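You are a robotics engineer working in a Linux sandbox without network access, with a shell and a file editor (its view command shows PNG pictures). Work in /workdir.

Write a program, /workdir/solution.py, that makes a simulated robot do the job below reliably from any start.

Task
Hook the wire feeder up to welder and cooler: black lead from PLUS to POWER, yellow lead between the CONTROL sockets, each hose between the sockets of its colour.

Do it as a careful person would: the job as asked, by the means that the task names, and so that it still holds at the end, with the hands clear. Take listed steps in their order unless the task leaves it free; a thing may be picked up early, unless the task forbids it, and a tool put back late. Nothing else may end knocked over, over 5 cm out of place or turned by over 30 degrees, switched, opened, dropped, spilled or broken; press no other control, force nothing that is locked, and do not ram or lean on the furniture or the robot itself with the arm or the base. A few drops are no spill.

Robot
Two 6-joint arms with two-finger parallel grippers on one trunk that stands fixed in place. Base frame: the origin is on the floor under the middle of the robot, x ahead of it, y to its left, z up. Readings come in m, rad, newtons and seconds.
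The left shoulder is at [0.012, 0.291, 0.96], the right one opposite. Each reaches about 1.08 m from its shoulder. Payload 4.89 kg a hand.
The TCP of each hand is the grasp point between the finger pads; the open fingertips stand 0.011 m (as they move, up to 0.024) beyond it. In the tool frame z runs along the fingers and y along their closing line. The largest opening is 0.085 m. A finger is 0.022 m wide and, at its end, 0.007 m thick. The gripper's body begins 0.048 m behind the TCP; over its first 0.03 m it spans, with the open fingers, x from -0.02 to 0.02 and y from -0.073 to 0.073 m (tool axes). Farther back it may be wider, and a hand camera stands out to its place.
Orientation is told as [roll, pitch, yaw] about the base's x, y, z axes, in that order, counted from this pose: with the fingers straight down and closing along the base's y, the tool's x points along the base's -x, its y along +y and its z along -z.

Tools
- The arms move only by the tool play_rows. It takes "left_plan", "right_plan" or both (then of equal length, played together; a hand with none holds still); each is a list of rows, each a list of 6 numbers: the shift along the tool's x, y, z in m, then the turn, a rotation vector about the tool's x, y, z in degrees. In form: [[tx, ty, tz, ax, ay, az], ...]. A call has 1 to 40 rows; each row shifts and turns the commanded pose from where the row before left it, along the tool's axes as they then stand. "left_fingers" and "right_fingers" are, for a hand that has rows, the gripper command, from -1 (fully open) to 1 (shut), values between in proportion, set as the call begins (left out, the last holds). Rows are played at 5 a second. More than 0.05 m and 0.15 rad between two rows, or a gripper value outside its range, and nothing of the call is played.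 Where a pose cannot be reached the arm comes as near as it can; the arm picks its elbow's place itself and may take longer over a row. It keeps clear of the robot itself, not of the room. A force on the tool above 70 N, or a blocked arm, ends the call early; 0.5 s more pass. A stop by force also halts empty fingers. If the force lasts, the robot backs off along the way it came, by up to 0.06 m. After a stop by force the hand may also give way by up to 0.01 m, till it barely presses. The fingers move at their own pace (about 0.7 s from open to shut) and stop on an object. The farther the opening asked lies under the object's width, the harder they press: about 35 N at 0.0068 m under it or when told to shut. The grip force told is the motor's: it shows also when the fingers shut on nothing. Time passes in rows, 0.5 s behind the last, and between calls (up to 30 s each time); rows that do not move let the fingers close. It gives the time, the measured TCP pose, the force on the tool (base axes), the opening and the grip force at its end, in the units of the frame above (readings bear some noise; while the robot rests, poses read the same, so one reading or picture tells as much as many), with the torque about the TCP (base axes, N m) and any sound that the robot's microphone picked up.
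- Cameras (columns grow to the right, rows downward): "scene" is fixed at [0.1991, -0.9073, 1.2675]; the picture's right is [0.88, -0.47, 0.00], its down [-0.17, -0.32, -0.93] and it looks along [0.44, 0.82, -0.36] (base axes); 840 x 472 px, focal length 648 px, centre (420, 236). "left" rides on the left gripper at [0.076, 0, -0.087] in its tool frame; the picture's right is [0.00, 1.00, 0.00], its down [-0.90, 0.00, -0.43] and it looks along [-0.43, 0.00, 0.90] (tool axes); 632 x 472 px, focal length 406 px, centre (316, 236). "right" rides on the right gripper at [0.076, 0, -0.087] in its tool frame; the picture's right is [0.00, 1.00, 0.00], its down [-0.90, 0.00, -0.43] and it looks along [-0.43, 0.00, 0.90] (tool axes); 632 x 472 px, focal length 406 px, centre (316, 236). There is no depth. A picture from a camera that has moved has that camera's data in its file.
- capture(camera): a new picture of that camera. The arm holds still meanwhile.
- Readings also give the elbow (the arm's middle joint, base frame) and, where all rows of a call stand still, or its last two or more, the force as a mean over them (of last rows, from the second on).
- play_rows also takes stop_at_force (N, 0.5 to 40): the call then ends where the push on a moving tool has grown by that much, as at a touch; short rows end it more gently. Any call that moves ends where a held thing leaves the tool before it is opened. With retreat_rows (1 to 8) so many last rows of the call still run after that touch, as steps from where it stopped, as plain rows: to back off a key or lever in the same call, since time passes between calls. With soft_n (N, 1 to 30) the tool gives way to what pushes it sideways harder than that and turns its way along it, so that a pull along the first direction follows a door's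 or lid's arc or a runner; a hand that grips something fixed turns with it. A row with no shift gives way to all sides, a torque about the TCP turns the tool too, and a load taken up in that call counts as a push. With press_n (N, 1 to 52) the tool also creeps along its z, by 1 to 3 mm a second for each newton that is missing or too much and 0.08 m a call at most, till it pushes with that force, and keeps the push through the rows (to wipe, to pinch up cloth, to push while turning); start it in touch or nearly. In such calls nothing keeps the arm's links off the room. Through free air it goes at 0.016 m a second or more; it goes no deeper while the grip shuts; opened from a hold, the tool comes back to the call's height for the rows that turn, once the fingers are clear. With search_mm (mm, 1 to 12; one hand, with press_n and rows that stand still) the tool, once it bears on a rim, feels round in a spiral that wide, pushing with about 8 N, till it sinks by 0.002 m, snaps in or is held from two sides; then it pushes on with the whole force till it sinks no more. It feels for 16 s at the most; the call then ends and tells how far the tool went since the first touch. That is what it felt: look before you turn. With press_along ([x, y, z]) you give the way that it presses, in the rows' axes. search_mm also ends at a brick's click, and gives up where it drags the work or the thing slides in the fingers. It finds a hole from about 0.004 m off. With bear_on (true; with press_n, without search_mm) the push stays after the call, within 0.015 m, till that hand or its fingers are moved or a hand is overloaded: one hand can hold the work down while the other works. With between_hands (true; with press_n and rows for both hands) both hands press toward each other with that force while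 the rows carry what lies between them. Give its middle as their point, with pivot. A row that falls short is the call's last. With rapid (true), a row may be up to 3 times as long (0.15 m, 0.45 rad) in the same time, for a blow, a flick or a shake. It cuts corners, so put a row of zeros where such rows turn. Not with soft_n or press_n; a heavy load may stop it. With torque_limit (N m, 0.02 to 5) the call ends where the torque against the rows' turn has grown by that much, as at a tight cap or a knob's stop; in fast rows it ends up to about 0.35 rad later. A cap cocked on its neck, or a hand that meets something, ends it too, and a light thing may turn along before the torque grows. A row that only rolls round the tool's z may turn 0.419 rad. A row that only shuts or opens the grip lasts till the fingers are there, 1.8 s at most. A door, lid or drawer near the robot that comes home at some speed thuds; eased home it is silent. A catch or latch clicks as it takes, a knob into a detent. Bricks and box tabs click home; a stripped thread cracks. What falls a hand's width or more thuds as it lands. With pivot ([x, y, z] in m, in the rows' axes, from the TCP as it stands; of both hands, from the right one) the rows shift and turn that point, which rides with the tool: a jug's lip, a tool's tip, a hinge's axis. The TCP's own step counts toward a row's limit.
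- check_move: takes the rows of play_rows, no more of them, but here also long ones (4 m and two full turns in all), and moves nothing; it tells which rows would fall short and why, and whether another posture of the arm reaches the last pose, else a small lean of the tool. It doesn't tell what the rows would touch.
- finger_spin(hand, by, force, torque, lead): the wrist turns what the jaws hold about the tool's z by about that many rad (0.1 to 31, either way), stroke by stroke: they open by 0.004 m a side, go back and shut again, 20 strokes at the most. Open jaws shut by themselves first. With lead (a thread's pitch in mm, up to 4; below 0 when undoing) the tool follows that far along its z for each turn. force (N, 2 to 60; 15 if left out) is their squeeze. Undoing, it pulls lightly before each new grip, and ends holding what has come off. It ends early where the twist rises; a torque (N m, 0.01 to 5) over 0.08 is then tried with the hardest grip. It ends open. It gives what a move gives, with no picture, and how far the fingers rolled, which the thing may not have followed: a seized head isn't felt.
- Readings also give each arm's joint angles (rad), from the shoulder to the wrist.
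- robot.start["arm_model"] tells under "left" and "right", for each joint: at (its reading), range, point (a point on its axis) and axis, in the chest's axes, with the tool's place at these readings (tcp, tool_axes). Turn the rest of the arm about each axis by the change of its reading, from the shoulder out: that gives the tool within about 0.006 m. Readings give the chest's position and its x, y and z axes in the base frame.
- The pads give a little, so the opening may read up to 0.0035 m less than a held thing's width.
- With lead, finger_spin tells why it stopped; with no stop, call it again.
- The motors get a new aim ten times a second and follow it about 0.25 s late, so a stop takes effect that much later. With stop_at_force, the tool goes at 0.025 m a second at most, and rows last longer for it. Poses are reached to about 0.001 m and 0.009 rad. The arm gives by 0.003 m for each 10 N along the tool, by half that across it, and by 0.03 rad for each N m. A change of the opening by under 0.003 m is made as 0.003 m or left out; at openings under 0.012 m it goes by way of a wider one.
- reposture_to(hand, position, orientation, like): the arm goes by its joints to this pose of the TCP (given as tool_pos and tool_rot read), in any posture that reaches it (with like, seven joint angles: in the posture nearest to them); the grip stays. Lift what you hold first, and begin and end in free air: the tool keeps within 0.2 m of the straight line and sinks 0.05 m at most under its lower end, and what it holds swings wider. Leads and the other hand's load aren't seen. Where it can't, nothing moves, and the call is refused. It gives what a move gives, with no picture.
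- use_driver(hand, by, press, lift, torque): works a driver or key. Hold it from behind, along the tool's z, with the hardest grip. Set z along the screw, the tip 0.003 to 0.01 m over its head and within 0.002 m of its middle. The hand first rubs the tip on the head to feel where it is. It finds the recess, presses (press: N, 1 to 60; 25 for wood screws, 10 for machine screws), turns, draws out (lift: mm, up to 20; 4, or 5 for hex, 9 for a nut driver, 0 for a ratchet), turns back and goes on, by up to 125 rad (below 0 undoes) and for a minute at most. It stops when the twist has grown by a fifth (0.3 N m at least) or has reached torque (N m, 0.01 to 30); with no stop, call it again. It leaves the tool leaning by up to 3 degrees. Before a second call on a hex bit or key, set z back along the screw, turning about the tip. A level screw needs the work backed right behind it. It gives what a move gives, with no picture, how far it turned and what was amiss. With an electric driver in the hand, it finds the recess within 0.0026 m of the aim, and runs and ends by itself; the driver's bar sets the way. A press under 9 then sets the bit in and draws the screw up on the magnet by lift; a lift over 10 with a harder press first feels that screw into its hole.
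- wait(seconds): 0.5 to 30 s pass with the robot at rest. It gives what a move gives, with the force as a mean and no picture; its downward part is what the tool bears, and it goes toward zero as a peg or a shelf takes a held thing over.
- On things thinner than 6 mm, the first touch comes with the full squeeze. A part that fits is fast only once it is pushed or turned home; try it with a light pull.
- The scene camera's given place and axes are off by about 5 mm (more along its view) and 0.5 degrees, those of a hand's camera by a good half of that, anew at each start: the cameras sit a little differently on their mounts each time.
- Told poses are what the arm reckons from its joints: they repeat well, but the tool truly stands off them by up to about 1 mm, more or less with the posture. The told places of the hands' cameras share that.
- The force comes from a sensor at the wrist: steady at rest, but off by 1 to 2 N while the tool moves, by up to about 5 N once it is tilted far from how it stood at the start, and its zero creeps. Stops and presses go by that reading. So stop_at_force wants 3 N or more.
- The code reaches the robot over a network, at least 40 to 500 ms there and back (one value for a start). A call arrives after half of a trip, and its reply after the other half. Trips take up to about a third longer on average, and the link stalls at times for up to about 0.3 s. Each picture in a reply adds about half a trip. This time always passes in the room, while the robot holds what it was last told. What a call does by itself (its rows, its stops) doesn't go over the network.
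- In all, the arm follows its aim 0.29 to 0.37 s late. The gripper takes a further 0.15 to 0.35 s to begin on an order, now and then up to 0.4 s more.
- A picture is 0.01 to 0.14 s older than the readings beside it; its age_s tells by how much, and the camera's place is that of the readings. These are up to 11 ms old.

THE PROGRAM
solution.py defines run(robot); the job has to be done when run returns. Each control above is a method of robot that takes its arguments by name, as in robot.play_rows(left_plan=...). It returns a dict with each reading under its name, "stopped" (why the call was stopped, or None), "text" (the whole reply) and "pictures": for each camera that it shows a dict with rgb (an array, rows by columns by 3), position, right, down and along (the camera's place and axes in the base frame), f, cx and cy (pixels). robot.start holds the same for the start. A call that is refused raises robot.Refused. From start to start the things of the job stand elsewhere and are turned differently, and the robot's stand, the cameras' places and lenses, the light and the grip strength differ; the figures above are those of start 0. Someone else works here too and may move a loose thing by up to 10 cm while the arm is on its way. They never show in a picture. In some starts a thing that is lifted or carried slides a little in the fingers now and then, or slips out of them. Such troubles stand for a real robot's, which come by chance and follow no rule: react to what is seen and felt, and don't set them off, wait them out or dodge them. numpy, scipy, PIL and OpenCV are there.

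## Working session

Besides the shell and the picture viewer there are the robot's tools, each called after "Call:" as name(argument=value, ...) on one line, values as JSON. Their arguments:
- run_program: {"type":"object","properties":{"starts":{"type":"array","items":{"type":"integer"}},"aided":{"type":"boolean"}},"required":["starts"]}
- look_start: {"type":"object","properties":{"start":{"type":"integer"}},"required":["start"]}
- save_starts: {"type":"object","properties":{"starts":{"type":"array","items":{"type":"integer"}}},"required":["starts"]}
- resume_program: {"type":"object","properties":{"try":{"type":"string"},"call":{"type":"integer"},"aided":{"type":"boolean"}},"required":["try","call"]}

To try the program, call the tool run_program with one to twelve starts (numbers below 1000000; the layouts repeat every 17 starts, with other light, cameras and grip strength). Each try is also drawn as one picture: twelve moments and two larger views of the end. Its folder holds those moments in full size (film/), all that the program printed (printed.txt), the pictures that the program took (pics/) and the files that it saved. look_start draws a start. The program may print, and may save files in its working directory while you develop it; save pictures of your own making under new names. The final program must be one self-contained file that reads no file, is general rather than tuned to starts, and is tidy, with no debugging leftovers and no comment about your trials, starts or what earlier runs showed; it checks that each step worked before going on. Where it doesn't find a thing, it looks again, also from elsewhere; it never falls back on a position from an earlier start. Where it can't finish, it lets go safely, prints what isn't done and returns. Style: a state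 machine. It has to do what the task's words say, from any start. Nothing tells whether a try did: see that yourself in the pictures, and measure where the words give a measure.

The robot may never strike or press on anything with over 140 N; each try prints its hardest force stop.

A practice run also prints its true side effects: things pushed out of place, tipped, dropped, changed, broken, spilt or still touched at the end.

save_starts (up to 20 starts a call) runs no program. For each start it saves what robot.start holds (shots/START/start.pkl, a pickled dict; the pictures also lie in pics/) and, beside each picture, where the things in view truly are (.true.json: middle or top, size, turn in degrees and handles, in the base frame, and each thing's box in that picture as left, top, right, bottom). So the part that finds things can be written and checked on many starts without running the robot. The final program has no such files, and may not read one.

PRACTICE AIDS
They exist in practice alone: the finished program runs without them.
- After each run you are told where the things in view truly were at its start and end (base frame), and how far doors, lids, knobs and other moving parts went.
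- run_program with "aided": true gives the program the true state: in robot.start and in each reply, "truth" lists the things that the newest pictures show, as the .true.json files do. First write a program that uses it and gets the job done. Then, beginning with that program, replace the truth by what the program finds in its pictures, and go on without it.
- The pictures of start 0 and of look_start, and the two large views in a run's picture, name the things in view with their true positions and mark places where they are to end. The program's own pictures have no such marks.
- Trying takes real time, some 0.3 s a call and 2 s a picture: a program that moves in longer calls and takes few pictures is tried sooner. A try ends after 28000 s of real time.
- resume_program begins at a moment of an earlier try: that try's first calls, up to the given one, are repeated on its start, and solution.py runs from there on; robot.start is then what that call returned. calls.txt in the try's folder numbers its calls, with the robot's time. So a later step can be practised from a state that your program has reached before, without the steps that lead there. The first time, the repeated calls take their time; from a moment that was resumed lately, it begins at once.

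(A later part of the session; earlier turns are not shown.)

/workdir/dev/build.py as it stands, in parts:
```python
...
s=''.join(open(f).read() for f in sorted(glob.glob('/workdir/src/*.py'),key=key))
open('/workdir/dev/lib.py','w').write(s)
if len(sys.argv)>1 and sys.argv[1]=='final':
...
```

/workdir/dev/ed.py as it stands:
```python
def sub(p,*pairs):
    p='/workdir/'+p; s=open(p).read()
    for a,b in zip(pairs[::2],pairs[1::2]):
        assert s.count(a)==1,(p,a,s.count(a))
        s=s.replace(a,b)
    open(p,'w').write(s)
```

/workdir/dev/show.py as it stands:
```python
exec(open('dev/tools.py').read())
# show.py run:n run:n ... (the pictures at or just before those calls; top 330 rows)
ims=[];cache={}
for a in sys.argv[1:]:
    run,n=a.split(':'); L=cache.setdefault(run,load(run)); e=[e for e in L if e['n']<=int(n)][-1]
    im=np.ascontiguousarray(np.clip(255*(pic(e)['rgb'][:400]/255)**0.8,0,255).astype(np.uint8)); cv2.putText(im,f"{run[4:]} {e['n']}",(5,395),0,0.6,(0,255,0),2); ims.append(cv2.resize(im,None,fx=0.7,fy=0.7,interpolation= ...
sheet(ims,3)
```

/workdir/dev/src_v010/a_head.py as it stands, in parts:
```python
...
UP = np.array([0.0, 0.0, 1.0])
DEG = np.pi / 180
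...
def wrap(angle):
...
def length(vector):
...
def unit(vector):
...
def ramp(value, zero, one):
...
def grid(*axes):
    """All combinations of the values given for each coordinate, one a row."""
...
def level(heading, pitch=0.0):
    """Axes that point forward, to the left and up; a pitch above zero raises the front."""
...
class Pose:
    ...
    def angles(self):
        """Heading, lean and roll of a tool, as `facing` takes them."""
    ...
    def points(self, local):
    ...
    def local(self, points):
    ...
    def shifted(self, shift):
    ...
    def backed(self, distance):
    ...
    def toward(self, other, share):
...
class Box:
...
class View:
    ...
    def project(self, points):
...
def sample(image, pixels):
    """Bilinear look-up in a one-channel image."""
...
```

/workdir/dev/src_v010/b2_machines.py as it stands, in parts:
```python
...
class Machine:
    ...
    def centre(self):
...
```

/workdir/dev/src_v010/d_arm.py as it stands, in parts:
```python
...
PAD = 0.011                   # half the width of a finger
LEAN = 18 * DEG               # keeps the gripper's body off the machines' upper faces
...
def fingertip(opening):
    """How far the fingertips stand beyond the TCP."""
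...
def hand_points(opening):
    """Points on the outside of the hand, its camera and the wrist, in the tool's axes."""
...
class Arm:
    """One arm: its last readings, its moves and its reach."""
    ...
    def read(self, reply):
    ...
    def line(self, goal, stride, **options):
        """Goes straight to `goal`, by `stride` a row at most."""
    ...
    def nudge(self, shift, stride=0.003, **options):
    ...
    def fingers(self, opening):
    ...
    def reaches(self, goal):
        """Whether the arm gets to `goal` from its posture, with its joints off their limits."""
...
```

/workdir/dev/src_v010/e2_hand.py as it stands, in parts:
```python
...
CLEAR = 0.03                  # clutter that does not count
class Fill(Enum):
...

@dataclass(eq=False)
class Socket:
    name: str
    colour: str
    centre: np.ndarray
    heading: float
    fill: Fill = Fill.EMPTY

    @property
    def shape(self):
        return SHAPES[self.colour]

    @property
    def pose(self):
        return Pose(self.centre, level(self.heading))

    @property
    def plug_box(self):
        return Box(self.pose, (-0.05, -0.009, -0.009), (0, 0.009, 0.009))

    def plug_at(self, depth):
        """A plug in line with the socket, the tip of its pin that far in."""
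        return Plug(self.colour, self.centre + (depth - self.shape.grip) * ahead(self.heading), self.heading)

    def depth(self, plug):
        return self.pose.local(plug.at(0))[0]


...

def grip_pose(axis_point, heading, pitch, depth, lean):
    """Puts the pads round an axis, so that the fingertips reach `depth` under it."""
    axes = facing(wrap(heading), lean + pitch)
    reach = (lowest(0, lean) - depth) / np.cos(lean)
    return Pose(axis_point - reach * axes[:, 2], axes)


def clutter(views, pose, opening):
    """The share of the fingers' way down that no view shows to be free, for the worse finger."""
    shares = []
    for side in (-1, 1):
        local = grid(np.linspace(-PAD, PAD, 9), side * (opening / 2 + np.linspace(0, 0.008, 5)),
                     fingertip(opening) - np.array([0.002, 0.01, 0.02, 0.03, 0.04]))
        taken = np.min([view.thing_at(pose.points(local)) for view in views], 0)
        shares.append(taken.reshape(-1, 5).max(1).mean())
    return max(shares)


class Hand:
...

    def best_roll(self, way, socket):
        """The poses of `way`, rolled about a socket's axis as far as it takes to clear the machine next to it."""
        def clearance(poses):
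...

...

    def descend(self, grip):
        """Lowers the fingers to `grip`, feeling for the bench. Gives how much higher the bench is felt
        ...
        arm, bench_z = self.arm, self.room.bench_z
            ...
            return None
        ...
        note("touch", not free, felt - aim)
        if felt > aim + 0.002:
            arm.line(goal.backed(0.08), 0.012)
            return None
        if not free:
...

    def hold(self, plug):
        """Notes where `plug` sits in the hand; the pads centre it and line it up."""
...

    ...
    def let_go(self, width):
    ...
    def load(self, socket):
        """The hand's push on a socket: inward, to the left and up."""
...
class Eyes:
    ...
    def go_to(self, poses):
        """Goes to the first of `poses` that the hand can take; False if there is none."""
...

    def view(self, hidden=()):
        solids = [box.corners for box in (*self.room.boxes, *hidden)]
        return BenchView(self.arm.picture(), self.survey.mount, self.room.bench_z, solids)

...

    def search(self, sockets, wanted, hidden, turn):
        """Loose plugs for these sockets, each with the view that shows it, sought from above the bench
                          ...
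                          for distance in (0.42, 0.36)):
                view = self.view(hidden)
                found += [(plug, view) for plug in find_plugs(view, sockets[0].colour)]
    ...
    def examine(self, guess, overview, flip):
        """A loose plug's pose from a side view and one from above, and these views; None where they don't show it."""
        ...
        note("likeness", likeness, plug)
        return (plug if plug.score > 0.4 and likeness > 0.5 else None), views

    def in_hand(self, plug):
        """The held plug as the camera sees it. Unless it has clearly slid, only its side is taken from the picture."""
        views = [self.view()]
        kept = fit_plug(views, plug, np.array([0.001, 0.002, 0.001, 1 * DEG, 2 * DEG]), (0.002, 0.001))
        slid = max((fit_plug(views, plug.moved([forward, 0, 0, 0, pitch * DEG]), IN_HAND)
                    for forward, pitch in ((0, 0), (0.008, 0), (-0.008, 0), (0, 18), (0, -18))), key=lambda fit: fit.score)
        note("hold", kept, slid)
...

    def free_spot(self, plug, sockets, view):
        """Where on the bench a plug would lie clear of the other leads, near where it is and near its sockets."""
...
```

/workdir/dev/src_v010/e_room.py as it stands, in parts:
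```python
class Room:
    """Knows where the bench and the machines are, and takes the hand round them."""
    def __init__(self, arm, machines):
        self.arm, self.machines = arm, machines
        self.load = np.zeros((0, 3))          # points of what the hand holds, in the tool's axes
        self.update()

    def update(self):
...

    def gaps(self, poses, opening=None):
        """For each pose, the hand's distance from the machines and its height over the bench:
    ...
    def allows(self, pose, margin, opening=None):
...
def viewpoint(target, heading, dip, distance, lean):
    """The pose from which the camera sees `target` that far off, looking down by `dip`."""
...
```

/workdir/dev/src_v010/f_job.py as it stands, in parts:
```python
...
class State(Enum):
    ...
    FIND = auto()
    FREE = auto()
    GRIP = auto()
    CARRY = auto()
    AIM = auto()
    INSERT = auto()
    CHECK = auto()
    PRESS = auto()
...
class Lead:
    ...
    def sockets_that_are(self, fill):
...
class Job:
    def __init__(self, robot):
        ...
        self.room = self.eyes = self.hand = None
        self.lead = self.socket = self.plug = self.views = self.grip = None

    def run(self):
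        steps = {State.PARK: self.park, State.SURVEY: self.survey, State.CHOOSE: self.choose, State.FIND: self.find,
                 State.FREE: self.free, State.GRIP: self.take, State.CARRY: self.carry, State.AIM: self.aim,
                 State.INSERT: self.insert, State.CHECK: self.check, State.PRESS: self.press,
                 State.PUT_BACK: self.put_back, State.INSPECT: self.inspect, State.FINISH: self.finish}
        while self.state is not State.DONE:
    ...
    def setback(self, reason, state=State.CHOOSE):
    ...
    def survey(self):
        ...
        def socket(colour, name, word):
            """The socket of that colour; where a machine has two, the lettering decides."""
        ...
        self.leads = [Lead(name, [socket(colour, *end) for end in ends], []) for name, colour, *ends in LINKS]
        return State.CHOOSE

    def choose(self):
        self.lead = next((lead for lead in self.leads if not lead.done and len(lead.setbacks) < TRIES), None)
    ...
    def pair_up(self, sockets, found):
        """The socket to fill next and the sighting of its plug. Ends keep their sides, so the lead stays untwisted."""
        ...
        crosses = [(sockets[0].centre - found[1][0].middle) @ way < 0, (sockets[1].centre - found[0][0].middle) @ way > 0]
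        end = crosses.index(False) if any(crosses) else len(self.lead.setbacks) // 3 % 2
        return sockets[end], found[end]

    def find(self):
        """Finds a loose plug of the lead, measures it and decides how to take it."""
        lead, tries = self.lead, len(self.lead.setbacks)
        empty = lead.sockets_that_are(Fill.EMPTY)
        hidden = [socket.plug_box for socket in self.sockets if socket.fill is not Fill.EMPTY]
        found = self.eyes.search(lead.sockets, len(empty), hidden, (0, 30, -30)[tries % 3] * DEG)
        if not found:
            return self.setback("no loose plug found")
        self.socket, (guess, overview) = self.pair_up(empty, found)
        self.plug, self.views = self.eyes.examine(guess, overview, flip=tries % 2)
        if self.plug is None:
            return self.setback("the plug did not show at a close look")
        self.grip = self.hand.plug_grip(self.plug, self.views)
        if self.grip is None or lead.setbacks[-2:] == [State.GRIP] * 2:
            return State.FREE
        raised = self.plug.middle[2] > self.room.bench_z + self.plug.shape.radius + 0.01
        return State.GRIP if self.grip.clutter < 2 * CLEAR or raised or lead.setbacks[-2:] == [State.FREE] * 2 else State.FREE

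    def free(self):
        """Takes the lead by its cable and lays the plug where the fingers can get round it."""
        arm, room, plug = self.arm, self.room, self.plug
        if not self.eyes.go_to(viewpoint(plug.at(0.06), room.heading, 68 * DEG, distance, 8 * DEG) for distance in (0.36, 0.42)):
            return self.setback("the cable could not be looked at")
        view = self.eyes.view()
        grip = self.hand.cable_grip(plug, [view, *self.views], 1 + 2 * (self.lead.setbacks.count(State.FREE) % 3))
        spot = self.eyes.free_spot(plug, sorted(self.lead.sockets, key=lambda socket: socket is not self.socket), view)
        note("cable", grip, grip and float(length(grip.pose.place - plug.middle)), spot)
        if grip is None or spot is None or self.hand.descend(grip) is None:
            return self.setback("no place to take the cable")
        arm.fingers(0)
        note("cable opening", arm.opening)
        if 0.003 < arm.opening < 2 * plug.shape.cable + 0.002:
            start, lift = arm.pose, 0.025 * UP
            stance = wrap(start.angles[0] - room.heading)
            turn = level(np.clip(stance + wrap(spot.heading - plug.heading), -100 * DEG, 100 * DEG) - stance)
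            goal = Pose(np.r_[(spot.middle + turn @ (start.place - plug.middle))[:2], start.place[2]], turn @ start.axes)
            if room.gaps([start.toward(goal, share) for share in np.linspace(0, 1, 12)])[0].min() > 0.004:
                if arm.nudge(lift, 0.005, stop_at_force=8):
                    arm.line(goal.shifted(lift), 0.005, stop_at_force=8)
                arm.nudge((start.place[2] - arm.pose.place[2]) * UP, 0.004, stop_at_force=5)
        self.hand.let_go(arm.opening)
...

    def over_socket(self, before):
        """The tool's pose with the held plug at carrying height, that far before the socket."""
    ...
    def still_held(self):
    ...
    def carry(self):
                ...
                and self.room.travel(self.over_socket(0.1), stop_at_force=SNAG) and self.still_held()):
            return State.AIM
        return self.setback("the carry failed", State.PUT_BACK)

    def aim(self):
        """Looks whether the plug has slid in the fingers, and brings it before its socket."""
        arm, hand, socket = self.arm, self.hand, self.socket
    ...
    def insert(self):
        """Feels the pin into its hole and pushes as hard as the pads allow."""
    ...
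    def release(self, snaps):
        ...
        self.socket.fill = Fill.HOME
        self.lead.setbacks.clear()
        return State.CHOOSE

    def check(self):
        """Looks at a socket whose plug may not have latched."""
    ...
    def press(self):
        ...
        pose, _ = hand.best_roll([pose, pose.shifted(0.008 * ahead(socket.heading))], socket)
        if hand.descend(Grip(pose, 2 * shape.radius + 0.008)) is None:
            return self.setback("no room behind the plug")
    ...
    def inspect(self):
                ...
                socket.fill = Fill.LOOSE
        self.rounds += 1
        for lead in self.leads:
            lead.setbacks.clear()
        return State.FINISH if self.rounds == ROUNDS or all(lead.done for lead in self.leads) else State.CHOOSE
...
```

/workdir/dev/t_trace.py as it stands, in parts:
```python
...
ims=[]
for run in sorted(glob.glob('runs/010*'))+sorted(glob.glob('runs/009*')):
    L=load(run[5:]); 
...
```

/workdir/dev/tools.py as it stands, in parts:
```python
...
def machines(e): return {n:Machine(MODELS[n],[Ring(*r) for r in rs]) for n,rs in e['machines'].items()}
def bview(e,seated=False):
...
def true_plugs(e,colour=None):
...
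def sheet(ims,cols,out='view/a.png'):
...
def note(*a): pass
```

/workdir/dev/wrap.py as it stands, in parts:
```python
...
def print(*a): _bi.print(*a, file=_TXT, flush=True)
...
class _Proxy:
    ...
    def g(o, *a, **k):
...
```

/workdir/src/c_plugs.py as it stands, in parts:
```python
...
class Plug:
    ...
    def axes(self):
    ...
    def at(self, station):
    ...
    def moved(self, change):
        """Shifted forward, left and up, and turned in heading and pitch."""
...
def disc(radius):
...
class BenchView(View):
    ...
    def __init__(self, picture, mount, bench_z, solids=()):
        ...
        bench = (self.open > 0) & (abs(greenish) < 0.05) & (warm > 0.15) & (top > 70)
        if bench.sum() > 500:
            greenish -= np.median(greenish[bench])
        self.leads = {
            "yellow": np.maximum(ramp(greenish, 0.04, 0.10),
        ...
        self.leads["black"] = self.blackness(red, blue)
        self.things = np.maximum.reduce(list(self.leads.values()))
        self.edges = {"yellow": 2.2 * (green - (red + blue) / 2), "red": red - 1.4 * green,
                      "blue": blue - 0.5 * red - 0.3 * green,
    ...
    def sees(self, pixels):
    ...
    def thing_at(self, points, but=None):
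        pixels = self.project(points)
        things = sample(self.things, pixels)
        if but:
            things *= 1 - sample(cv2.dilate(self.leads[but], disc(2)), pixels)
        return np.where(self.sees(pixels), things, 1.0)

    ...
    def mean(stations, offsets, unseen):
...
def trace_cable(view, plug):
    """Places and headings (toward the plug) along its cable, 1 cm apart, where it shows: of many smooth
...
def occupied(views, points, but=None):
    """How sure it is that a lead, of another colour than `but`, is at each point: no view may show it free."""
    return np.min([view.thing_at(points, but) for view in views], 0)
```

```bash
cd /workdir; cat > /tmp/e2.py <<'E'
import sys; sys.path.insert(0,'/workdir/dev')
from ed import sub
def between(p,a,b,new):
    p='/workdir/'+p; s=open(p).read(); i=s.index(a); j=s.index(b,i) if b else len(s)
    open(p,'w').write(s[:i]+new+s[j:])

sub('src/e_room.py','''        self.load = np.zeros((0, 3))          # points of what the hand holds, in the tool's axes
''','''        self.load = np.zeros((0, 3))          # points of what the hand holds, in the tool's axes
        self.sockets = []
''','''    def gaps(self, poses''','''    @property
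    def plug_boxes(self):
        return [socket.plug_box for socket in self.sockets if socket.fill is not Fill.EMPTY]

    def gaps(self, poses''')

between('src/e2_hand.py','@dataclass\nclass Grip:','def grip_pose','''@dataclass
class Grip:
    pose: Pose
    width: float              # of what is taken
    opening: float            # on the way down
    clutter: float = 0.0      # the share of the fingers' way that other things seem to take; over 1 where it is barred


''')
between('src/e2_hand.py','def clutter(','    def best_roll','''def share_taken(views, pose, lengthwise, across, heights, but=None):
    """The share of these columns, given in a tool's axes, in which a lead seems to be."""
    return occupied(views, pose.points(grid(lengthwise, across, heights)), but).reshape(-1, len(heights)).max(1).mean()


class Hand:
    """Plans grips, takes a plug, knows where it sits in the fingers and pushes it in."""

    def __init__(self, room):
        self.arm, self.room = room.arm, room
        self.held = self.colour = self.unloaded = None
        self.midline = 0.0    # where the camera sees the middle between the pads, along the tool's y
        self.in_vain = []     # places where a grip has failed

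    def barred(self, pose, width, views, colour, reach):
        """Whether a grip has failed here, or would meet a seated plug, or another lead passes over
        what it takes, within `reach` along it."""
        way = np.concatenate([pose.backed(back).points(hand_points(width + 0.01)) for back in (0, 0.015, 0.03, 0.045)])
        over = fingertip(width) - np.arange(width + 0.012, 0.06, 0.003)
        return (any(length(place - pose.place) < 0.012 for place in self.in_vain)
                or any(box.distance(way).min() < 0.001 for box in self.room.plug_boxes)
                or share_taken(views, pose, np.linspace(-reach, reach, 15), [-0.3 * width, 0.3 * width], over, colour) > 0.1)

    def best_grip(self, poses, width, views, colour, reach):
        """The first clear grip among `poses`, else the least cluttered; None if the hand can take none."""
        grips = []
        for pose in poses:
            if self.room.allows(pose, 0.005, 0.035) and self.room.allows(pose.backed(0.08), 0.01, 0.035):
                barred = self.barred(pose, width, views, colour, reach)
                for opening in width + np.array([0.012, 0.009, 0.006]):
                    finger, heights = opening / 2 + np.linspace(0.0005, 0.0085, 5), fingertip(opening) - np.arange(0.002, 0.06, 0.003)
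                    clutter = max(share_taken(views, pose, np.linspace(-PAD, PAD, 9), side * finger, heights) for side in (-1, 1))
                    grips.append(Grip(pose, width, opening, clutter + barred))
                    if grips[-1].clutter < CLEAR:
                        return grips[-1]
        return min(grips, key=lambda grip: grip.clutter, default=None)

    def plug_grip(self, plug, views):
        shape = plug.shape
        depth = min(plug.middle[2] - self.room.bench_z - 0.001, shape.radius + 0.005)
        poses = (grip_pose(plug.at(shape.grip + back), plug.heading, plug.pitch, depth, lean)
                 for lean, back in product((LEAN, 28 * DEG), (0, 0.004, -0.003)))
        return self.best_grip(poses, 2 * shape.radius, views, plug.colour, 0.02)

    def cable_grip(self, plug, trace, views):
        radius = plug.shape.cable
        poses = (grip_pose(place, heading + turn, 0, radius - 0.001, lean) for place, heading in trace for turn in (0, np.pi)
                 if abs(wrap(heading + turn - self.room.heading)) < 110 * DEG for lean in (6 * DEG, 22 * DEG))
        return self.best_grip(poses, 2 * radius, views, plug.colour, PAD)

''')
sub('src/e2_hand.py','''        if felt > aim + 0.002:
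''','''        if felt > aim + 0.002:
            self.in_vain.append(grip.pose.place)
''','''    def hold(self, plug):''','''    def close_on(self, grip):
        """Shuts the fingers; where they don't hold just what was meant, the hand goes back up."""
        self.arm.fingers(0)
        note("opening", self.arm.opening)
        if -0.0035 < self.arm.opening - grip.width < 0.002:
            return True
        self.in_vain.append(grip.pose.place)
        self.let_go(max(self.arm.opening, grip.width))
        return False

    def hold(self, plug):''',
'''    def view(self, hidden=()):
        solids = [box.corners for box in (*self.room.boxes, *hidden)]''','''    def view(self, hidden=()):
        solids = [box.corners for box in self.room.boxes + list(hidden)]''',
'def search(self, sockets, wanted, hidden, turn):','def search(self, sockets, wanted, turn):',
'view = self.view(hidden)','view = self.view(self.room.plug_boxes)',
'''        return (plug if plug.score > 0.4 and likeness > 0.5 else None), views
''','''        return (plug if plug.score > 0.4 and likeness > 0.5 else None), views

    def look_along(self, plug):
        """Views of a plug's cable and what is round it; the last is from straight behind."""
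        return [self.view() for turns in ((-35, 35), (0, 15, -15))
                if self.go_to(viewpoint(plug.at(0.11), self.room.heading + turn * DEG, 68 * DEG, distance, 8 * DEG)
                              for turn in turns for distance in (0.4, 0.34))]
''')
between('src/e2_hand.py','    def free_spot(',None,'''
def drag_goal(room, plug, hold, sockets, views, least):
    """Where the hand, holding a plug's cable at the pose `hold`, takes the plug at least that far to lie clear and
    near the first of its lead's sockets. A short piece of cable carries the plug as it is; a long one only tows it."""
    row = Pose(np.r_[sockets[0].centre[:2], room.bench_z], level(room.heading))
    floor = row.points(grid(np.arange(-0.33, 0.02, 0.003), np.arange(-0.33, 0.33, 0.003), [0]))
    high = np.max([occupied(views, floor + height * UP) for height in np.arange(0.024, 0.055, 0.004)], 0) > 0.5
    low = occupied(views, floor + 0.004 * UP, plug.colour) > 0.5
    hanging, others = cKDTree(floor[high, :2]), cKDTree(floor[high | low, :2])
    offset = (plug.middle - hold.points(np.array([0, 0, fingertip(0)]))) * [1, 1, 0]
    stiff, stance = ramp(length(offset), 0.13, 0.08), wrap(hold.angles[0] - room.heading)
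    turn = level(stiff * (np.clip(stance + wrap(room.heading - plug.heading), -100 * DEG, 100 * DEG) - stance))
    choices = []
    for shift in grid(np.arange(-0.16, 0.07, 0.01), np.arange(-0.16, 0.165, 0.01), [0]) @ row.axes.T:
        held = plug.middle - offset + shift
        towed = unit(offset - shift + 1e-9) * min(length(offset), length(offset - shift))
        middle = held + stiff * turn @ offset + (1 - stiff) * towed
        body = middle + np.arange(-0.04, 0.021, 0.01)[:, None] * unit(middle - held + 1e-9)
        way = np.linspace(held - shift, held, 12)
        cost = (ramp(others.query(body[:, :2])[0], 0.04, 0.016).mean() + 0.3 * ramp(hanging.query(way[:, :2])[0].min(), 0.02, 0.008)
                + 0.5 * length(shift) + 0.3 * length(middle - row.place) + ramp(length(middle - plug.middle), least, least - 0.02)
                + ramp(row.local(middle)[0], -0.09, -0.06) + ramp(row.local(held)[0], -0.28, -0.33)
                + ramp(length(held - sockets[1].centre) + length(offset), 0.34, 0.42) * (sockets[1].fill is not Fill.EMPTY))
        choices.append((cost, Pose(held + turn @ (hold.place - plug.middle + offset), turn @ hold.axes), middle))
    for cost, goal, middle in sorted(choices, key=lambda choice: choice[0]):
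        if room.gaps([hold.toward(goal, share) for share in np.linspace(0, 1, 12)])[0].min() > 0.004 and room.arm.reaches(goal):
            note("drag", float(stiff), row.local(plug.middle)[:2] * 1000, row.local(middle)[:2] * 1000, float(cost))
            return goal
    return hold

''')
sub('src/f_job.py','''    FREE = auto()
    GRIP = auto()
''','''    GRIP = auto()
    FOLLOW = auto()
    SLIDE = auto()
    DRAG = auto()
''',
'''        self.lead = self.socket = self.plug = self.views = self.grip = None
''','''        self.lead = self.socket = self.plug = self.views = self.grip = self.trace = self.cable = None
''',
'''                 State.FREE: self.free, State.GRIP: self.take, State.CARRY: self.carry, State.AIM: self.aim,
                 State.INSERT: self.insert, State.CHECK: self.check, State.PRESS: self.press,
''','''                 State.GRIP: self.take, State.FOLLOW: self.follow, State.SLIDE: self.slide, State.DRAG: self.drag,
                 State.CARRY: self.carry, State.AIM: self.aim, State.INSERT: self.insert, State.CHECK: self.check, State.PRESS: self.press,
''',
'''        return State.CHOOSE

    def choose''','''        self.room.sockets = self.sockets
        return State.CHOOSE

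    def choose''',
'len(self.lead.setbacks) // 3 % 2','len(self.lead.setbacks) // 4 % 2',
'''        self.lead.setbacks.clear()
        return State.CHOOSE
''','''        self.lead.setbacks.clear()
        self.hand.in_vain.clear()
        return State.CHOOSE
''',
'''        self.rounds += 1
''','''        self.rounds += 1
        self.hand.in_vain.clear()
''',
'Grip(pose, 2 * shape.radius + 0.008)','Grip(pose, 2 * shape.neck, 2 * shape.radius + 0.008)',
'''            return State.AIM
        return self.setback("the carry failed", State.PUT_BACK)''','''            return State.AIM
        if not self.still_held():
            return self.setback("the plug slipped from the fingers", State.PUT_BACK)
        self.hand.in_vain.append(self.grip.pose.place)
        return self.setback("the lead caught on something", State.PUT_BACK)''')
between('src/f_job.py','    def find(self):','    def over_socket','''    def find(self):
        """Finds a loose plug of the lead, measures it and decides how to take it."""
        lead, tries = self.lead, len(self.lead.setbacks)
        empty = lead.sockets_that_are(Fill.EMPTY)
        found = self.eyes.search(lead.sockets, len(empty), (0, 30, -30)[tries % 3] * DEG)
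        if not found:
            return self.setback("no loose plug found")
        self.socket, (guess, overview) = self.pair_up(empty, found)
        plug, views = self.eyes.examine(guess, overview, flip=tries % 2)
        self.plug, self.views, self.grip = plug or guess, [overview, *views], None
        if plug is None:
            again = lead.setbacks[-1:] == [State.FIND]
            return self.setback("the plug did not show at a close look", State.FOLLOW if again else State.CHOOSE)
        self.grip = self.hand.plug_grip(plug, self.views)
        raised = plug.middle[2] > self.room.bench_z + plug.shape.radius + 0.01
        allowed = np.inf if lead.setbacks[-2:] == [State.FOLLOW] * 2 else 1 if raised else 2 * CLEAR
        return State.GRIP if self.grip and self.grip.clutter < allowed else State.FOLLOW

    def take(self):
        """Comes down on the plug from above."""
        higher = self.hand.descend(self.grip)
        if higher is None:
            return self.setback("a finger landed on something")
        if not self.hand.close_on(self.grip):
            return self.setback("the fingers did not close on the plug alone")
        self.hand.hold(self.plug.moved([0, 0, higher, 0, 0]))
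        return State.CARRY

    def follow(self):
        """Follows the cable of a plug that is hemmed in, and puts the fingers round it where there is room."""
        self.views += self.eyes.look_along(self.plug)
        self.trace = trace_cable(self.views[-1], self.plug)
        self.cable = self.hand.cable_grip(self.plug, self.trace, self.views)
        note("cable", self.cable, self.cable and float(length(self.cable.pose.place - self.plug.middle)))
        if self.cable is None or self.hand.descend(self.cable) is None:
            return self.setback("no place to take the cable")
        near = length(self.cable.pose.place - self.plug.middle) < 0.11 and abs(wrap(self.cable.pose.angles[0] - self.plug.heading)) < 1
        return State.SLIDE if near and self.grip and self.grip.clutter < 1 else State.DRAG

    def slide(self):
        """Runs the open fingers along the bench, up the cable to the plug: they shove other leads aside."""
        arm, grip, radius = self.arm, self.grip, self.plug.shape.cable
        higher = (arm.pose.place - self.cable.pose.place)[2]
        start, goal = self.cable.pose, grip.pose.shifted((min(0, self.room.bench_z + self.plug.shape.radius - self.plug.middle[2])) * UP)
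        way = [grip_pose(place, heading, 0, radius - 0.001, goal.angles[1]) for place, heading in self.trace[::-1]
               if length(place - self.plug.middle) < length((start.place - self.plug.middle)[:2]) - 0.012]
        arm.fingers(grip.width + 0.008)
        for pose in way[::2] + [goal]:
            if not arm.line(pose.shifted(higher * UP - self.hand.midline * pose.axes[:, 1]), 0.004, stop_at_force=6):
                self.hand.in_vain.append(grip.pose.place)
                self.hand.let_go(grip.width)
                return self.setback("the way along the cable was blocked")
        if not self.hand.close_on(grip):
            return self.setback("the fingers did not close on the plug alone")
        self.hand.hold(self.plug.moved([0, 0, higher, 0, 0]))
        return State.CARRY

    def drag(self):
        """Takes the lead by its cable and draws the plug to where the fingers can get round it."""
        arm = self.arm
        if not self.hand.close_on(self.cable):
            return self.setback("the fingers did not close on the cable alone")
        start, lift = arm.pose, 0.012 * UP
        sockets = sorted(self.lead.sockets, key=lambda socket: socket is not self.socket)
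        goal = drag_goal(self.room, self.plug, start, sockets, self.views, 0.035 + 0.015 * self.lead.setbacks.count(State.DRAG))
        if arm.nudge(lift, 0.004, stop_at_force=8):
            arm.line(goal.shifted(lift), 0.005, stop_at_force=8)
        arm.nudge((start.place[2] - arm.pose.place[2]) * UP, 0.004, stop_at_force=5)
        self.hand.let_go(self.cable.width)
        return self.setback("the plug had to be drawn out")

''')
E
python3 /tmp/e2.py && python3 dev/build.py && cat > dev/t_grip.py <<'E'
exec(open('dev/tools.py').read())
import re
class R: pass
def setup(run,e):
    s=int(run.split('start')[1])%17; r=R(); r.start=pickle.load(open(f'shots/{s}/start.pkl','rb')); r.start.setdefault('stopped',None)
    arm=Arm(r,'right'); room=Room(arm,machines(e)); room.sockets=[Socket(n,c,ce,h,Fill.HOME if pl else Fill.EMPTY) for n,c,ce,h,pl in e['plugged']]
    return room,Hand(room)
if __name__=='__main__':
  for run in sys.argv[1:]:
    L=load(run); txt=open(f'runs/{run}/log.txt').read(); out=[]
    for i in range(2,len(L)):
        o,a,b=L[i-2:i+1]
        m=re.search(rf"\[{b['n']}\] plug_grip (.*)\n.*find -> (\w+)\n((?:.*\n){{0,7}})",txt)
        if not m or (run.endswith('10') and b['n']>300): continue
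        c=b['colour']; vb=bview(b); T=true_plugs(b,c); t=min(T,key=lambda t:length(vb.project(t.middle)-[316,130]))
        room,hand=setup(run,b); g=hand.plug_grip(t,[bview(o,True),bview(a),vb])
        res='landed' if 'landed' in m[3] else 'carryfail' if 'carry failed' in m[3] and 'left the' not in m[3] else 'notclosed' if 'did not close' in m[3] else m[2]
        new='None' if g is None else f"{g.clutter:.2f}"
        if res!='GRIP' or g is None or g.clutter>=0.06: out.append(f"{b['n']}{c[0]} {m[1][-4:]}>{new} {res}")
    print(run[4:],' | '.join(out))
E
for r in $(ls runs | grep -E "^(009|010)"); do python3 dev/t_grip.py $r & done; wait
```

```text
1611 lines
start16 
start5 
start11 344b 0.20>0.21 FREE | 365b 0.17>0.14 GRIP
start6 
start4 286y 0.00>1.00 GRIP
start6 
start14 148y 0.00>0.02 landed | 162y 0.01>0.01 landed | 176y 0.01>0.03 FREE
start9 283b 0.01>1.10 landed | 301b 0.02>1.13 landed | 312b 0.01>1.06 FREE
start8 236r None>None FREE | 331b 0.15>0.41 FREE
start13 268y 0.16>0.19 FREE | 291y 0.23>0.16 FREE
start12 307b 0.10>0.29 FREE | 320b 0.12>0.31 FREE | 329b 0.10>0.23 carryfail | 354b 0.25>1.25 FREE | 434b 0.02>0.02 landed
start3 284y 0.01>1.00 GRIP | 323y 0.00>1.00 GRIP | 400y 0.00>1.00 GRIP | 450r 0.64>0.50 FREE
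start7 150y 0.27>0.36 FREE | 204r 0.61>0.74 FREE | 306b None>None FREE | 326b 0.06>1.04 carryfail | 345b 0.00>1.00 carryfail | 363b 0.20>0.27 FREE
start15 159y 0.00>1.00 landed | 174y 0.00>1.00 landed | 187y 0.00>1.00 FREE | 210y 0.40>0.29 FREE | 233y 0.47>0.47 landed | 245y 0.31>0.30 FREE | 268y 0.59>0.46 FREE
start10 113y 0.00>0.36 landed | 125y 0.02>0.21 landed | 139y 0.00>0.05 FREE | 191y 0.00>0.00 landed | 205y 0.01>1.00 landed | 219y 0.00>0.00 FREE | 238y 0.00>1.00 landed | 249y 0.00>1.00 landed | 265y 0.00>1.00 FREE | 283y 0.00>1.00 carryfail
```

```bash
cd /workdir; python3 dev/show.py 010_start14:148 010_start12:434 010_start10:191 009_start3:284 009_start4:286 010_start15:159; grep -A3 -E "\[148\] plug_grip" runs/010_start14/log.txt | cut -c1-100; grep -E "\[14[48]\] like|\[15[0-9]\] touch|\[16[0-9]\] touch" runs/010_start14/log.txt; grep -E "\[434\] like|\[44[0-9]\] touch" runs/010_start12/log.txt;  grep -E "\[284\] like" runs/009_start3/log.txt; grep -E "\[159\] like|\[1[678][0-9]\] touch" runs/010_start15/log.txt
```

```text
   [148] plug_grip grip open 31 lean 18 clutter 0.00
[148] t=295 find -> GRIP
   [154] touch True 37.4
yellow lead: a finger landed on something
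   [148] likeness 1.0 yellow sc 0.90 at [-50, 29, 9] f.CONTROL h -3 p 0 err [0.3, 0.5, 0.3] h 0.0 p 0.0
   [154] touch True 37.4
   [168] touch True 36.4
   [434] likeness 1.0 blue sc 1.00 at [-133, 82, 14] f.IN h 66 p -2 err [2.2, 0.8, 0.1] h -0.0 p -2.0
   [440] touch True 15.0
   [284] likeness 1.0 yellow sc 1.00 at [-30, -3, 9] f.CONTROL h -10 p 0 err [-1.1, -0.1, -0.6] h 0.2 p 0.0
   [159] likeness 1.0 yellow sc 0.96 at [-45, 11, 9] f.CONTROL h -16 p 0 err [1.7, 0.5, 1.3] h 0.2 p 0.0
   [166] touch True 6.8
   [179] touch True 6.6
```

View /workdir/view/a.png

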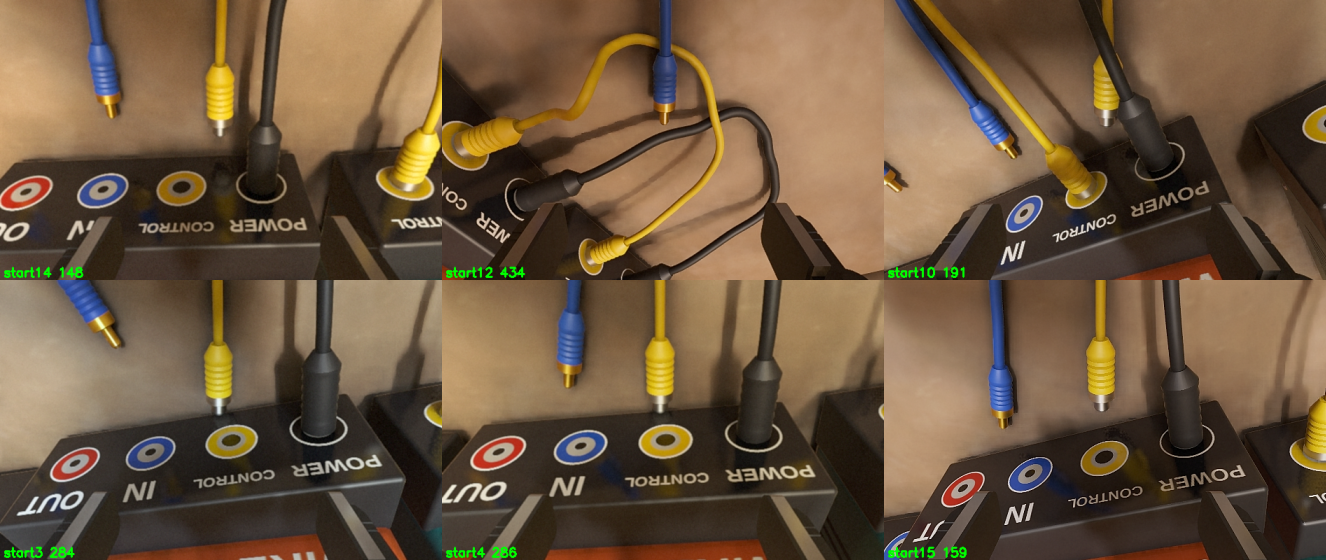

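```bash
cd /workdir; python3 - <<'E'
exec(open('dev/tools.py').read())
ims=[]
for run,n in (('010_start14',148),('010_start10',191)):
    L=load(run); i=[e['n'] for e in L].index(n); a=[];b=[]
    for k,e in enumerate(L[i-2:i+1]):
        v=bview(e,k==0); a.append(cv2.resize(255*(v.rgb[:290]/255)**0.7,None,fx=.7,fy=.7,interpolation=cv2.INTER_AREA))
        m=np.dstack([v.leads['yellow']+v.leads['red'],v.leads['yellow']+v.leads['black'],v.leads['blue']+v.leads['black']])*255; m[v.open==0]=70
        b.append(cv2.resize(m[:290],None,fx=.7,fy=.7,interpolation=cv2.INTER_AREA))
    ims+=a+b
sheet(ims,3)
E
```

```text
(no output)
```

View /workdir/view/a.png

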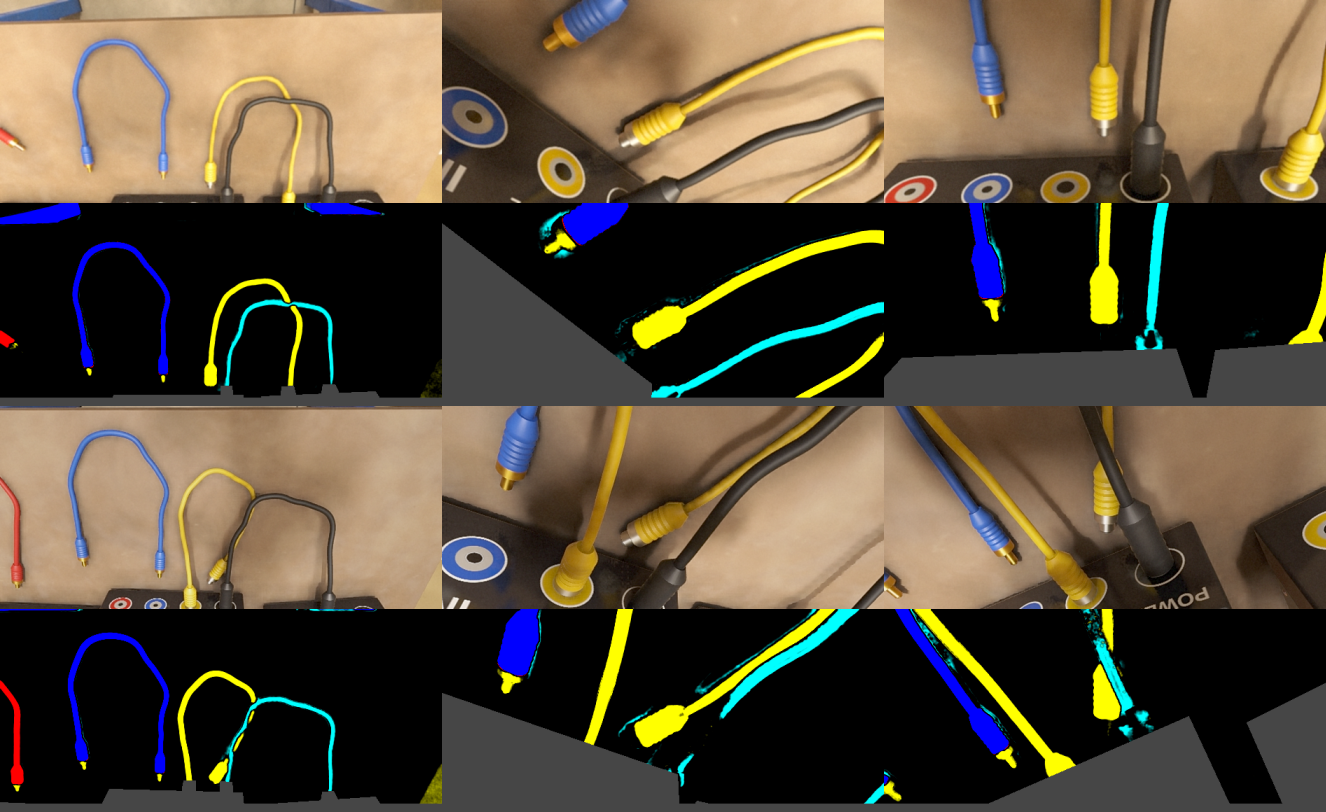

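```bash
cd /workdir; cat > /tmp/e3.py <<'E'
import sys; sys.path.insert(0,'/workdir/dev')
from ed import sub
sub('src/c_plugs.py','''        if bench.sum() > 500:
            greenish -= np.median(greenish[bench])
''','''        dull = np.zeros_like(warm)            # dark, and less warm than most of the bench
        if bench.sum() > 500:
            greenish -= np.median(greenish[bench])
            dull = ramp(red / np.median(red[bench]), 0.6, 0.45) * ramp(np.median(warm[bench]) - warm, 0.0, 0.07)
''','''        self.things = np.maximum.reduce(list(self.leads.values()))
''','''        self.things = np.maximum.reduce([*self.leads.values(), cv2.dilate(dull, disc(1))])
''')
E
python3 /tmp/e3.py; python3 - <<'E'
exec(open('dev/tools.py').read())
a=[]
for run,n in (('010_start14',146),('010_start14',148),('010_start10',189),('010_start10',191),('010_start7',345),('010_start12',434),('010_start15',159),('009_start3',284),('010_start13',268),('010_start9',283),('010_start16',250),('010_start11',344)):
    L=load(run); e=[e for e in L if e['n']<=n][-1]
    v=bview(e); im=255*(v.rgb/255)**0.7; m=np.dstack([v.things]*3)*255; m[v.open==0]=70
    a+=[cv2.resize(x[:280],None,fx=.42,fy=.42,interpolation=cv2.INTER_AREA) for x in (im,m)]
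sheet(a,6)
E
```

```text
(no output)
```

View /workdir/view/a.png

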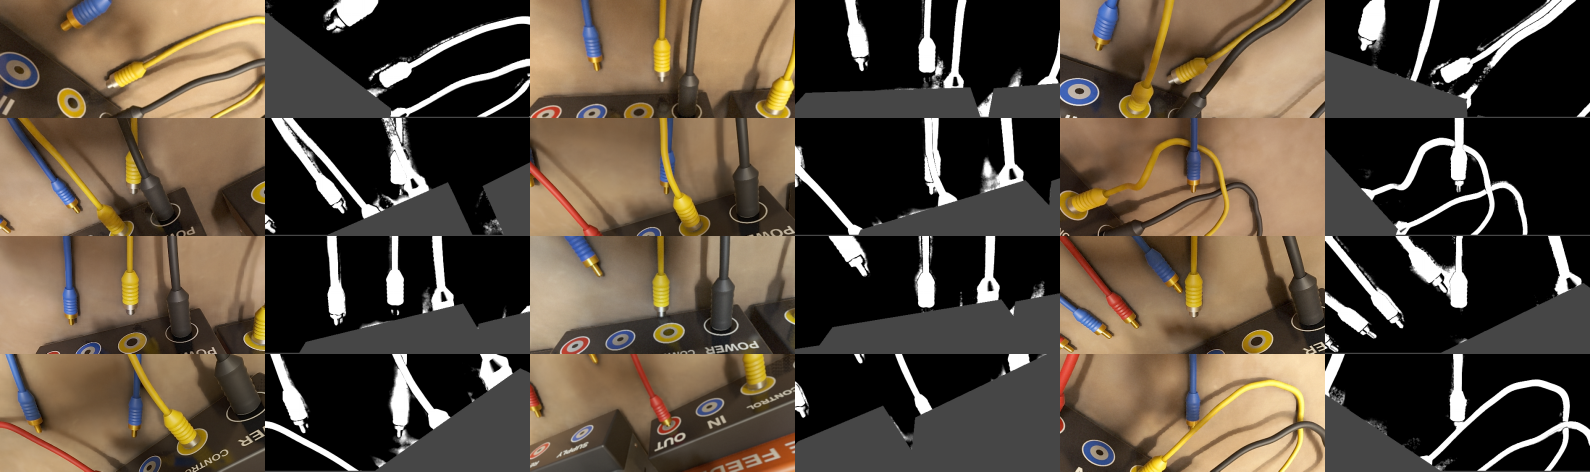

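```bash
cd /workdir; cat > /tmp/e4.py <<'E'
import sys; sys.path.insert(0,'/workdir/dev')
from ed import sub
sub('src/c_plugs.py','''        dull = np.zeros_like(warm)            # dark, and less warm than most of the bench
''','''        self.dull = np.zeros_like(warm)       # dark and less warm than most of the bench: black, or deep shadow
''','''            dull = ramp(red / np.median(red[bench]), 0.6, 0.45) * ramp(np.median(warm[bench]) - warm, 0.0, 0.07)
''','''            self.dull = cv2.dilate(ramp(red / np.median(red[bench]), 0.6, 0.45)
                                   * ramp(np.median(warm[bench]) - warm, 0, 0.07), disc(1))
''','''np.maximum.reduce([*self.leads.values(), cv2.dilate(dull, disc(1))])''','np.maximum.reduce(list(self.leads.values()))',
'''        things = sample(self.things, pixels)
''','''        things = np.maximum(sample(self.things, pixels), sample(self.dull, pixels) * (points[..., 2] > self.bench_z + 0.022))
''')
sub('src/e_room.py','''        return [socket.plug_box for socket in self.sockets if socket.fill is not Fill.EMPTY]''',
'''        """The plugs that are in their sockets, each with the stiff start of its cable."""
        return [Box(socket.pose, (socket.shape.pin - end, -radius, -radius), (0, radius, radius))
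                for socket in self.sockets if socket.fill is not Fill.EMPTY
                for end, radius in ((socket.shape.length, socket.shape.radius), (socket.shape.length + 0.025, socket.shape.cable))]''')
sub('src/e2_hand.py','''    @property
    def plug_box(self):
        return Box(self.pose, (-0.05, -0.009, -0.009), (0, 0.009, 0.009))

''','','''        """Whether a grip has failed here, or would meet a seated plug, or another lead passes over
        what it takes, within `reach` along it."""
        way = np.concatenate([pose.backed(back).points(hand_points(width + 0.01)) for back in (0, 0.015, 0.03, 0.045)])
''','''        """Whether a grip has failed here, or another lead passes over what it takes, within `reach` along it."""
''','''                or any(box.distance(way).min() < 0.001 for box in self.room.plug_boxes)
''','','''    def best_grip(self''','''    def clutter(self, pose, opening, views):
        """The share of the worse finger's way down that no view shows to be free; 1 where the hand would meet a seated plug."""
        way = np.concatenate([pose.backed(back).points(hand_points(opening)) for back in np.arange(0, 0.05, 0.005)])
        if any(box.distance(way).min() < 0 for box in self.room.plug_boxes):
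            return 1.0
        finger, heights = opening / 2 + np.linspace(0.0005, 0.0085, 5), fingertip(opening) - np.arange(0.002, 0.06, 0.003)
        return max(share_taken(views, pose, np.linspace(-PAD, PAD, 9), side * finger, heights) for side in (-1, 1))

    def best_grip(self''','''                    finger, heights = opening / 2 + np.linspace(0.0005, 0.0085, 5), fingertip(opening) - np.arange(0.002, 0.06, 0.003)
                    clutter = max(share_taken(views, pose, np.linspace(-PAD, PAD, 9), side * finger, heights) for side in (-1, 1))
                    grips.append(Grip(pose, width, opening, clutter + barred))
''','''                    grips.append(Grip(pose, width, opening, self.clutter(pose, opening, views) + barred))
''')
E
python3 /tmp/e4.py;  for r in $(ls runs | grep -E "^(009|010)"); do python3 dev/t_grip.py $r & done; wait
```

```text
start5 
start16 
start6 
start6 
start4 286y 0.00>1.00 GRIP
start13 268y 0.16>0.19 FREE | 291y 0.23>0.35 FREE
start8 236r None>None FREE | 331b 0.15>0.60 FREE
start11 344b 0.20>0.22 FREE | 365b 0.17>0.14 GRIP
start14 148y 0.00>1.00 landed | 162y 0.01>1.00 landed | 176y 0.01>1.00 FREE
start9 283b 0.01>2.00 landed | 301b 0.02>2.00 landed | 312b 0.01>1.00 FREE
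start10 113y 0.00>1.00 landed | 125y 0.02>1.00 landed | 139y 0.00>1.00 FREE | 191y 0.00>2.00 landed | 205y 0.01>2.00 landed | 219y 0.00>2.00 FREE | 238y 0.00>2.00 landed | 249y 0.00>2.00 landed | 265y 0.00>2.00 FREE | 283y 0.00>2.00 carryfail
start3 284y 0.01>1.00 GRIP | 323y 0.00>1.00 GRIP | 400y 0.00>1.00 GRIP | 450r 0.64>0.74 FREE
start12 307b 0.10>0.37 FREE | 320b 0.12>0.31 FREE | 329b 0.10>0.23 carryfail | 354b 0.25>1.25 FREE | 434b 0.02>0.02 landed
start7 150y 0.27>0.36 FREE | 204r 0.61>1.79 FREE | 306b None>None FREE | 326b 0.06>1.04 carryfail | 345b 0.00>1.00 carryfail | 363b 0.20>0.27 FREE
start15 159y 0.00>1.00 landed | 174y 0.00>1.00 landed | 187y 0.00>1.00 FREE | 210y 0.40>0.29 FREE | 233y 0.47>0.47 landed | 245y 0.31>0.30 FREE | 268y 0.59>0.52 FREE
```

```bash
cd /workdir; cat > /tmp/e5.py <<'E'
import sys; sys.path.insert(0,'/workdir/dev')
from ed import sub
sub('src/c_plugs.py','return np.where(self.sees(pixels), things, 1.0)','return np.where(self.sees(pixels), things, np.inf)',
'''    """How sure it is that a lead, of another colour than `but`, is at each point: no view may show it free."""
    return np.min([view.thing_at(points, but) for view in views], 0)
''','''    """How sure it is that a lead is at each point: no view may show it free. What no view shows counts
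    as occupied, unless the question is for the leads of other colours than `but`."""
    least = np.min([view.thing_at(points, but) for view in views], 0)
    return np.where(least == np.inf, but is None, least)
''')
E
python3 /tmp/e5.py;  for r in 009_start3 009_start4 010_start7; do python3 dev/t_grip.py $r & done; wait
cat > dev/t_drag.py <<'E'
__name__='x'; exec(open('dev/t_grip.py').read())
ims=[]
for run in sorted(glob.glob('runs/010*')):
    run=run[5:]; L=load(run)
    for k,e in enumerate(L):
        if e['state']=='free' and (run[-2:]!='10' or e['n']<300) and len(ims)<20:
            v=bview(e); b=L[k-1]; vb=bview(b); c=e['colour']; p=min(true_plugs(b,c),key=lambda t:length(vb.project(t.middle)-[316,130]))
            room,hand=setup(run,e); views=[bview(L[k-3],True),bview(L[k-2]),vb,v]
            t=time.time(); tr=trace_cable(v,p); g=hand.cable_grip(p,tr,views)
            im=np.ascontiguousarray(np.clip(255*(v.rgb[:290]/255)**0.8,0,255).astype(np.uint8))
            socks=sorted([s for s in room.sockets if s.colour==c],key=lambda s:(s.fill is not Fill.EMPTY,length(s.centre-p.middle)))
            if g:
                got={}
                def note(tag,*a): got['a']=a
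                goal=drag_goal(room,p,g.pose,socks,views,0.035)
                P=lambda q:tuple(v.project(q).astype(int).tolist())
                tip=lambda ps,y=0:ps.points(np.array([0,y,0.02]))
                cv2.line(im,P(tip(g.pose,-.01)),P(tip(g.pose,.01)),(0,255,0),3); cv2.arrowedLine(im,P(tip(g.pose)),P(tip(goal)),(0,255,0),2)
                row=Pose(np.r_[socks[0].centre[:2],room.bench_z],level(room.heading))
                cv2.circle(im,P(row.points(np.r_[got['a'][2]/1000,0.008])),9,(255,0,255),3)
            cv2.putText(im,f"{run[9:]} {e['n']} {g and round(g.clutter,2)} st {got['a'][0]:.1f} c {got['a'][3]:.2f} {time.time()-t:.1f}s",(5,285),0,0.7,(0,255,0),2); ims.append(cv2.resize(im,None,fx=.65,fy=.65,interpolation=cv2.INTER_AREA))
sheet(ims,4)
E
python3 dev/t_drag.py
```

```text
start7 150y 0.27>0.36 FREE | 204r 0.61>1.79 FREE | 306b None>None FREE | 326b 0.06>1.04 carryfail | 345b 0.00>1.00 carryfail | 363b 0.20>0.27 FREE
start4 
start3 284y 0.01>1.00 GRIP | 323y 0.00>1.00 GRIP | 400y 0.00>1.00 GRIP | 450r 0.64>0.74 FREETraceback (most recent call last):
  File "/workdir/dev/t_drag.py", line 20, in <module>
    cv2.circle(im,P(row.points(np.r_[got['a'][2]/1000,0.008])),9,(255,0,255),3)
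                                     ~~~^^^^^
KeyError: 'a'
```

View /workdir/view/a.png

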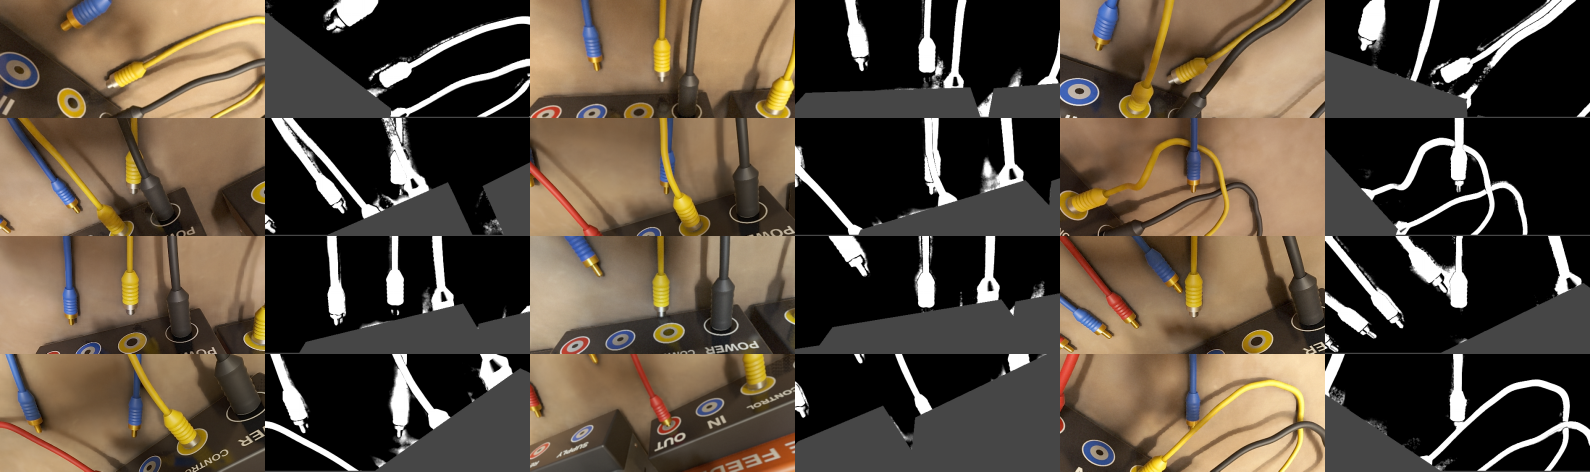

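```bash
cd /workdir; sed -i 's/arm=Arm(r,.right.);/arm=Arm(r,"right"); arm.opening=0.007;/' dev/t_grip.py; python3 dev/t_drag.py; python3 - <<'E'
__name__='x'; exec(open('dev/t_grip.py').read())
run='009_start3'; L=load(run); i=[e['n'] for e in L].index(284); o,a,b=L[i-2:i+1]; vb=bview(b); t=min(true_plugs(b,'yellow'),key=lambda t:length(vb.project(t.middle)-[316,130]))
room,hand=setup(run,b); V=[bview(o,True),bview(a),vb]
for lean in (18,28):
  for back in (0,.004,-.003):
    p=grip_pose(t.at(0.03+back),t.heading,0,0.008,lean*DEG); print(lean,back,room.allows(p,0.005,0.035),hand.barred(p,0.0186,V,'yellow',0.02),[round(float(hand.clutter(p,o,V)),2) for o in (0.0306,0.0246)])
E
```

```text
18 0 True False [1.0, 1.0]
18 0.004 True False [1.0, 1.0]
18 -0.003 True False [1.0, 1.0]
28 0 True False [1.0, 0.0]
28 0.004 True False [1.0, 1.0]
28 -0.003 True False [1.0, 1.0]
```

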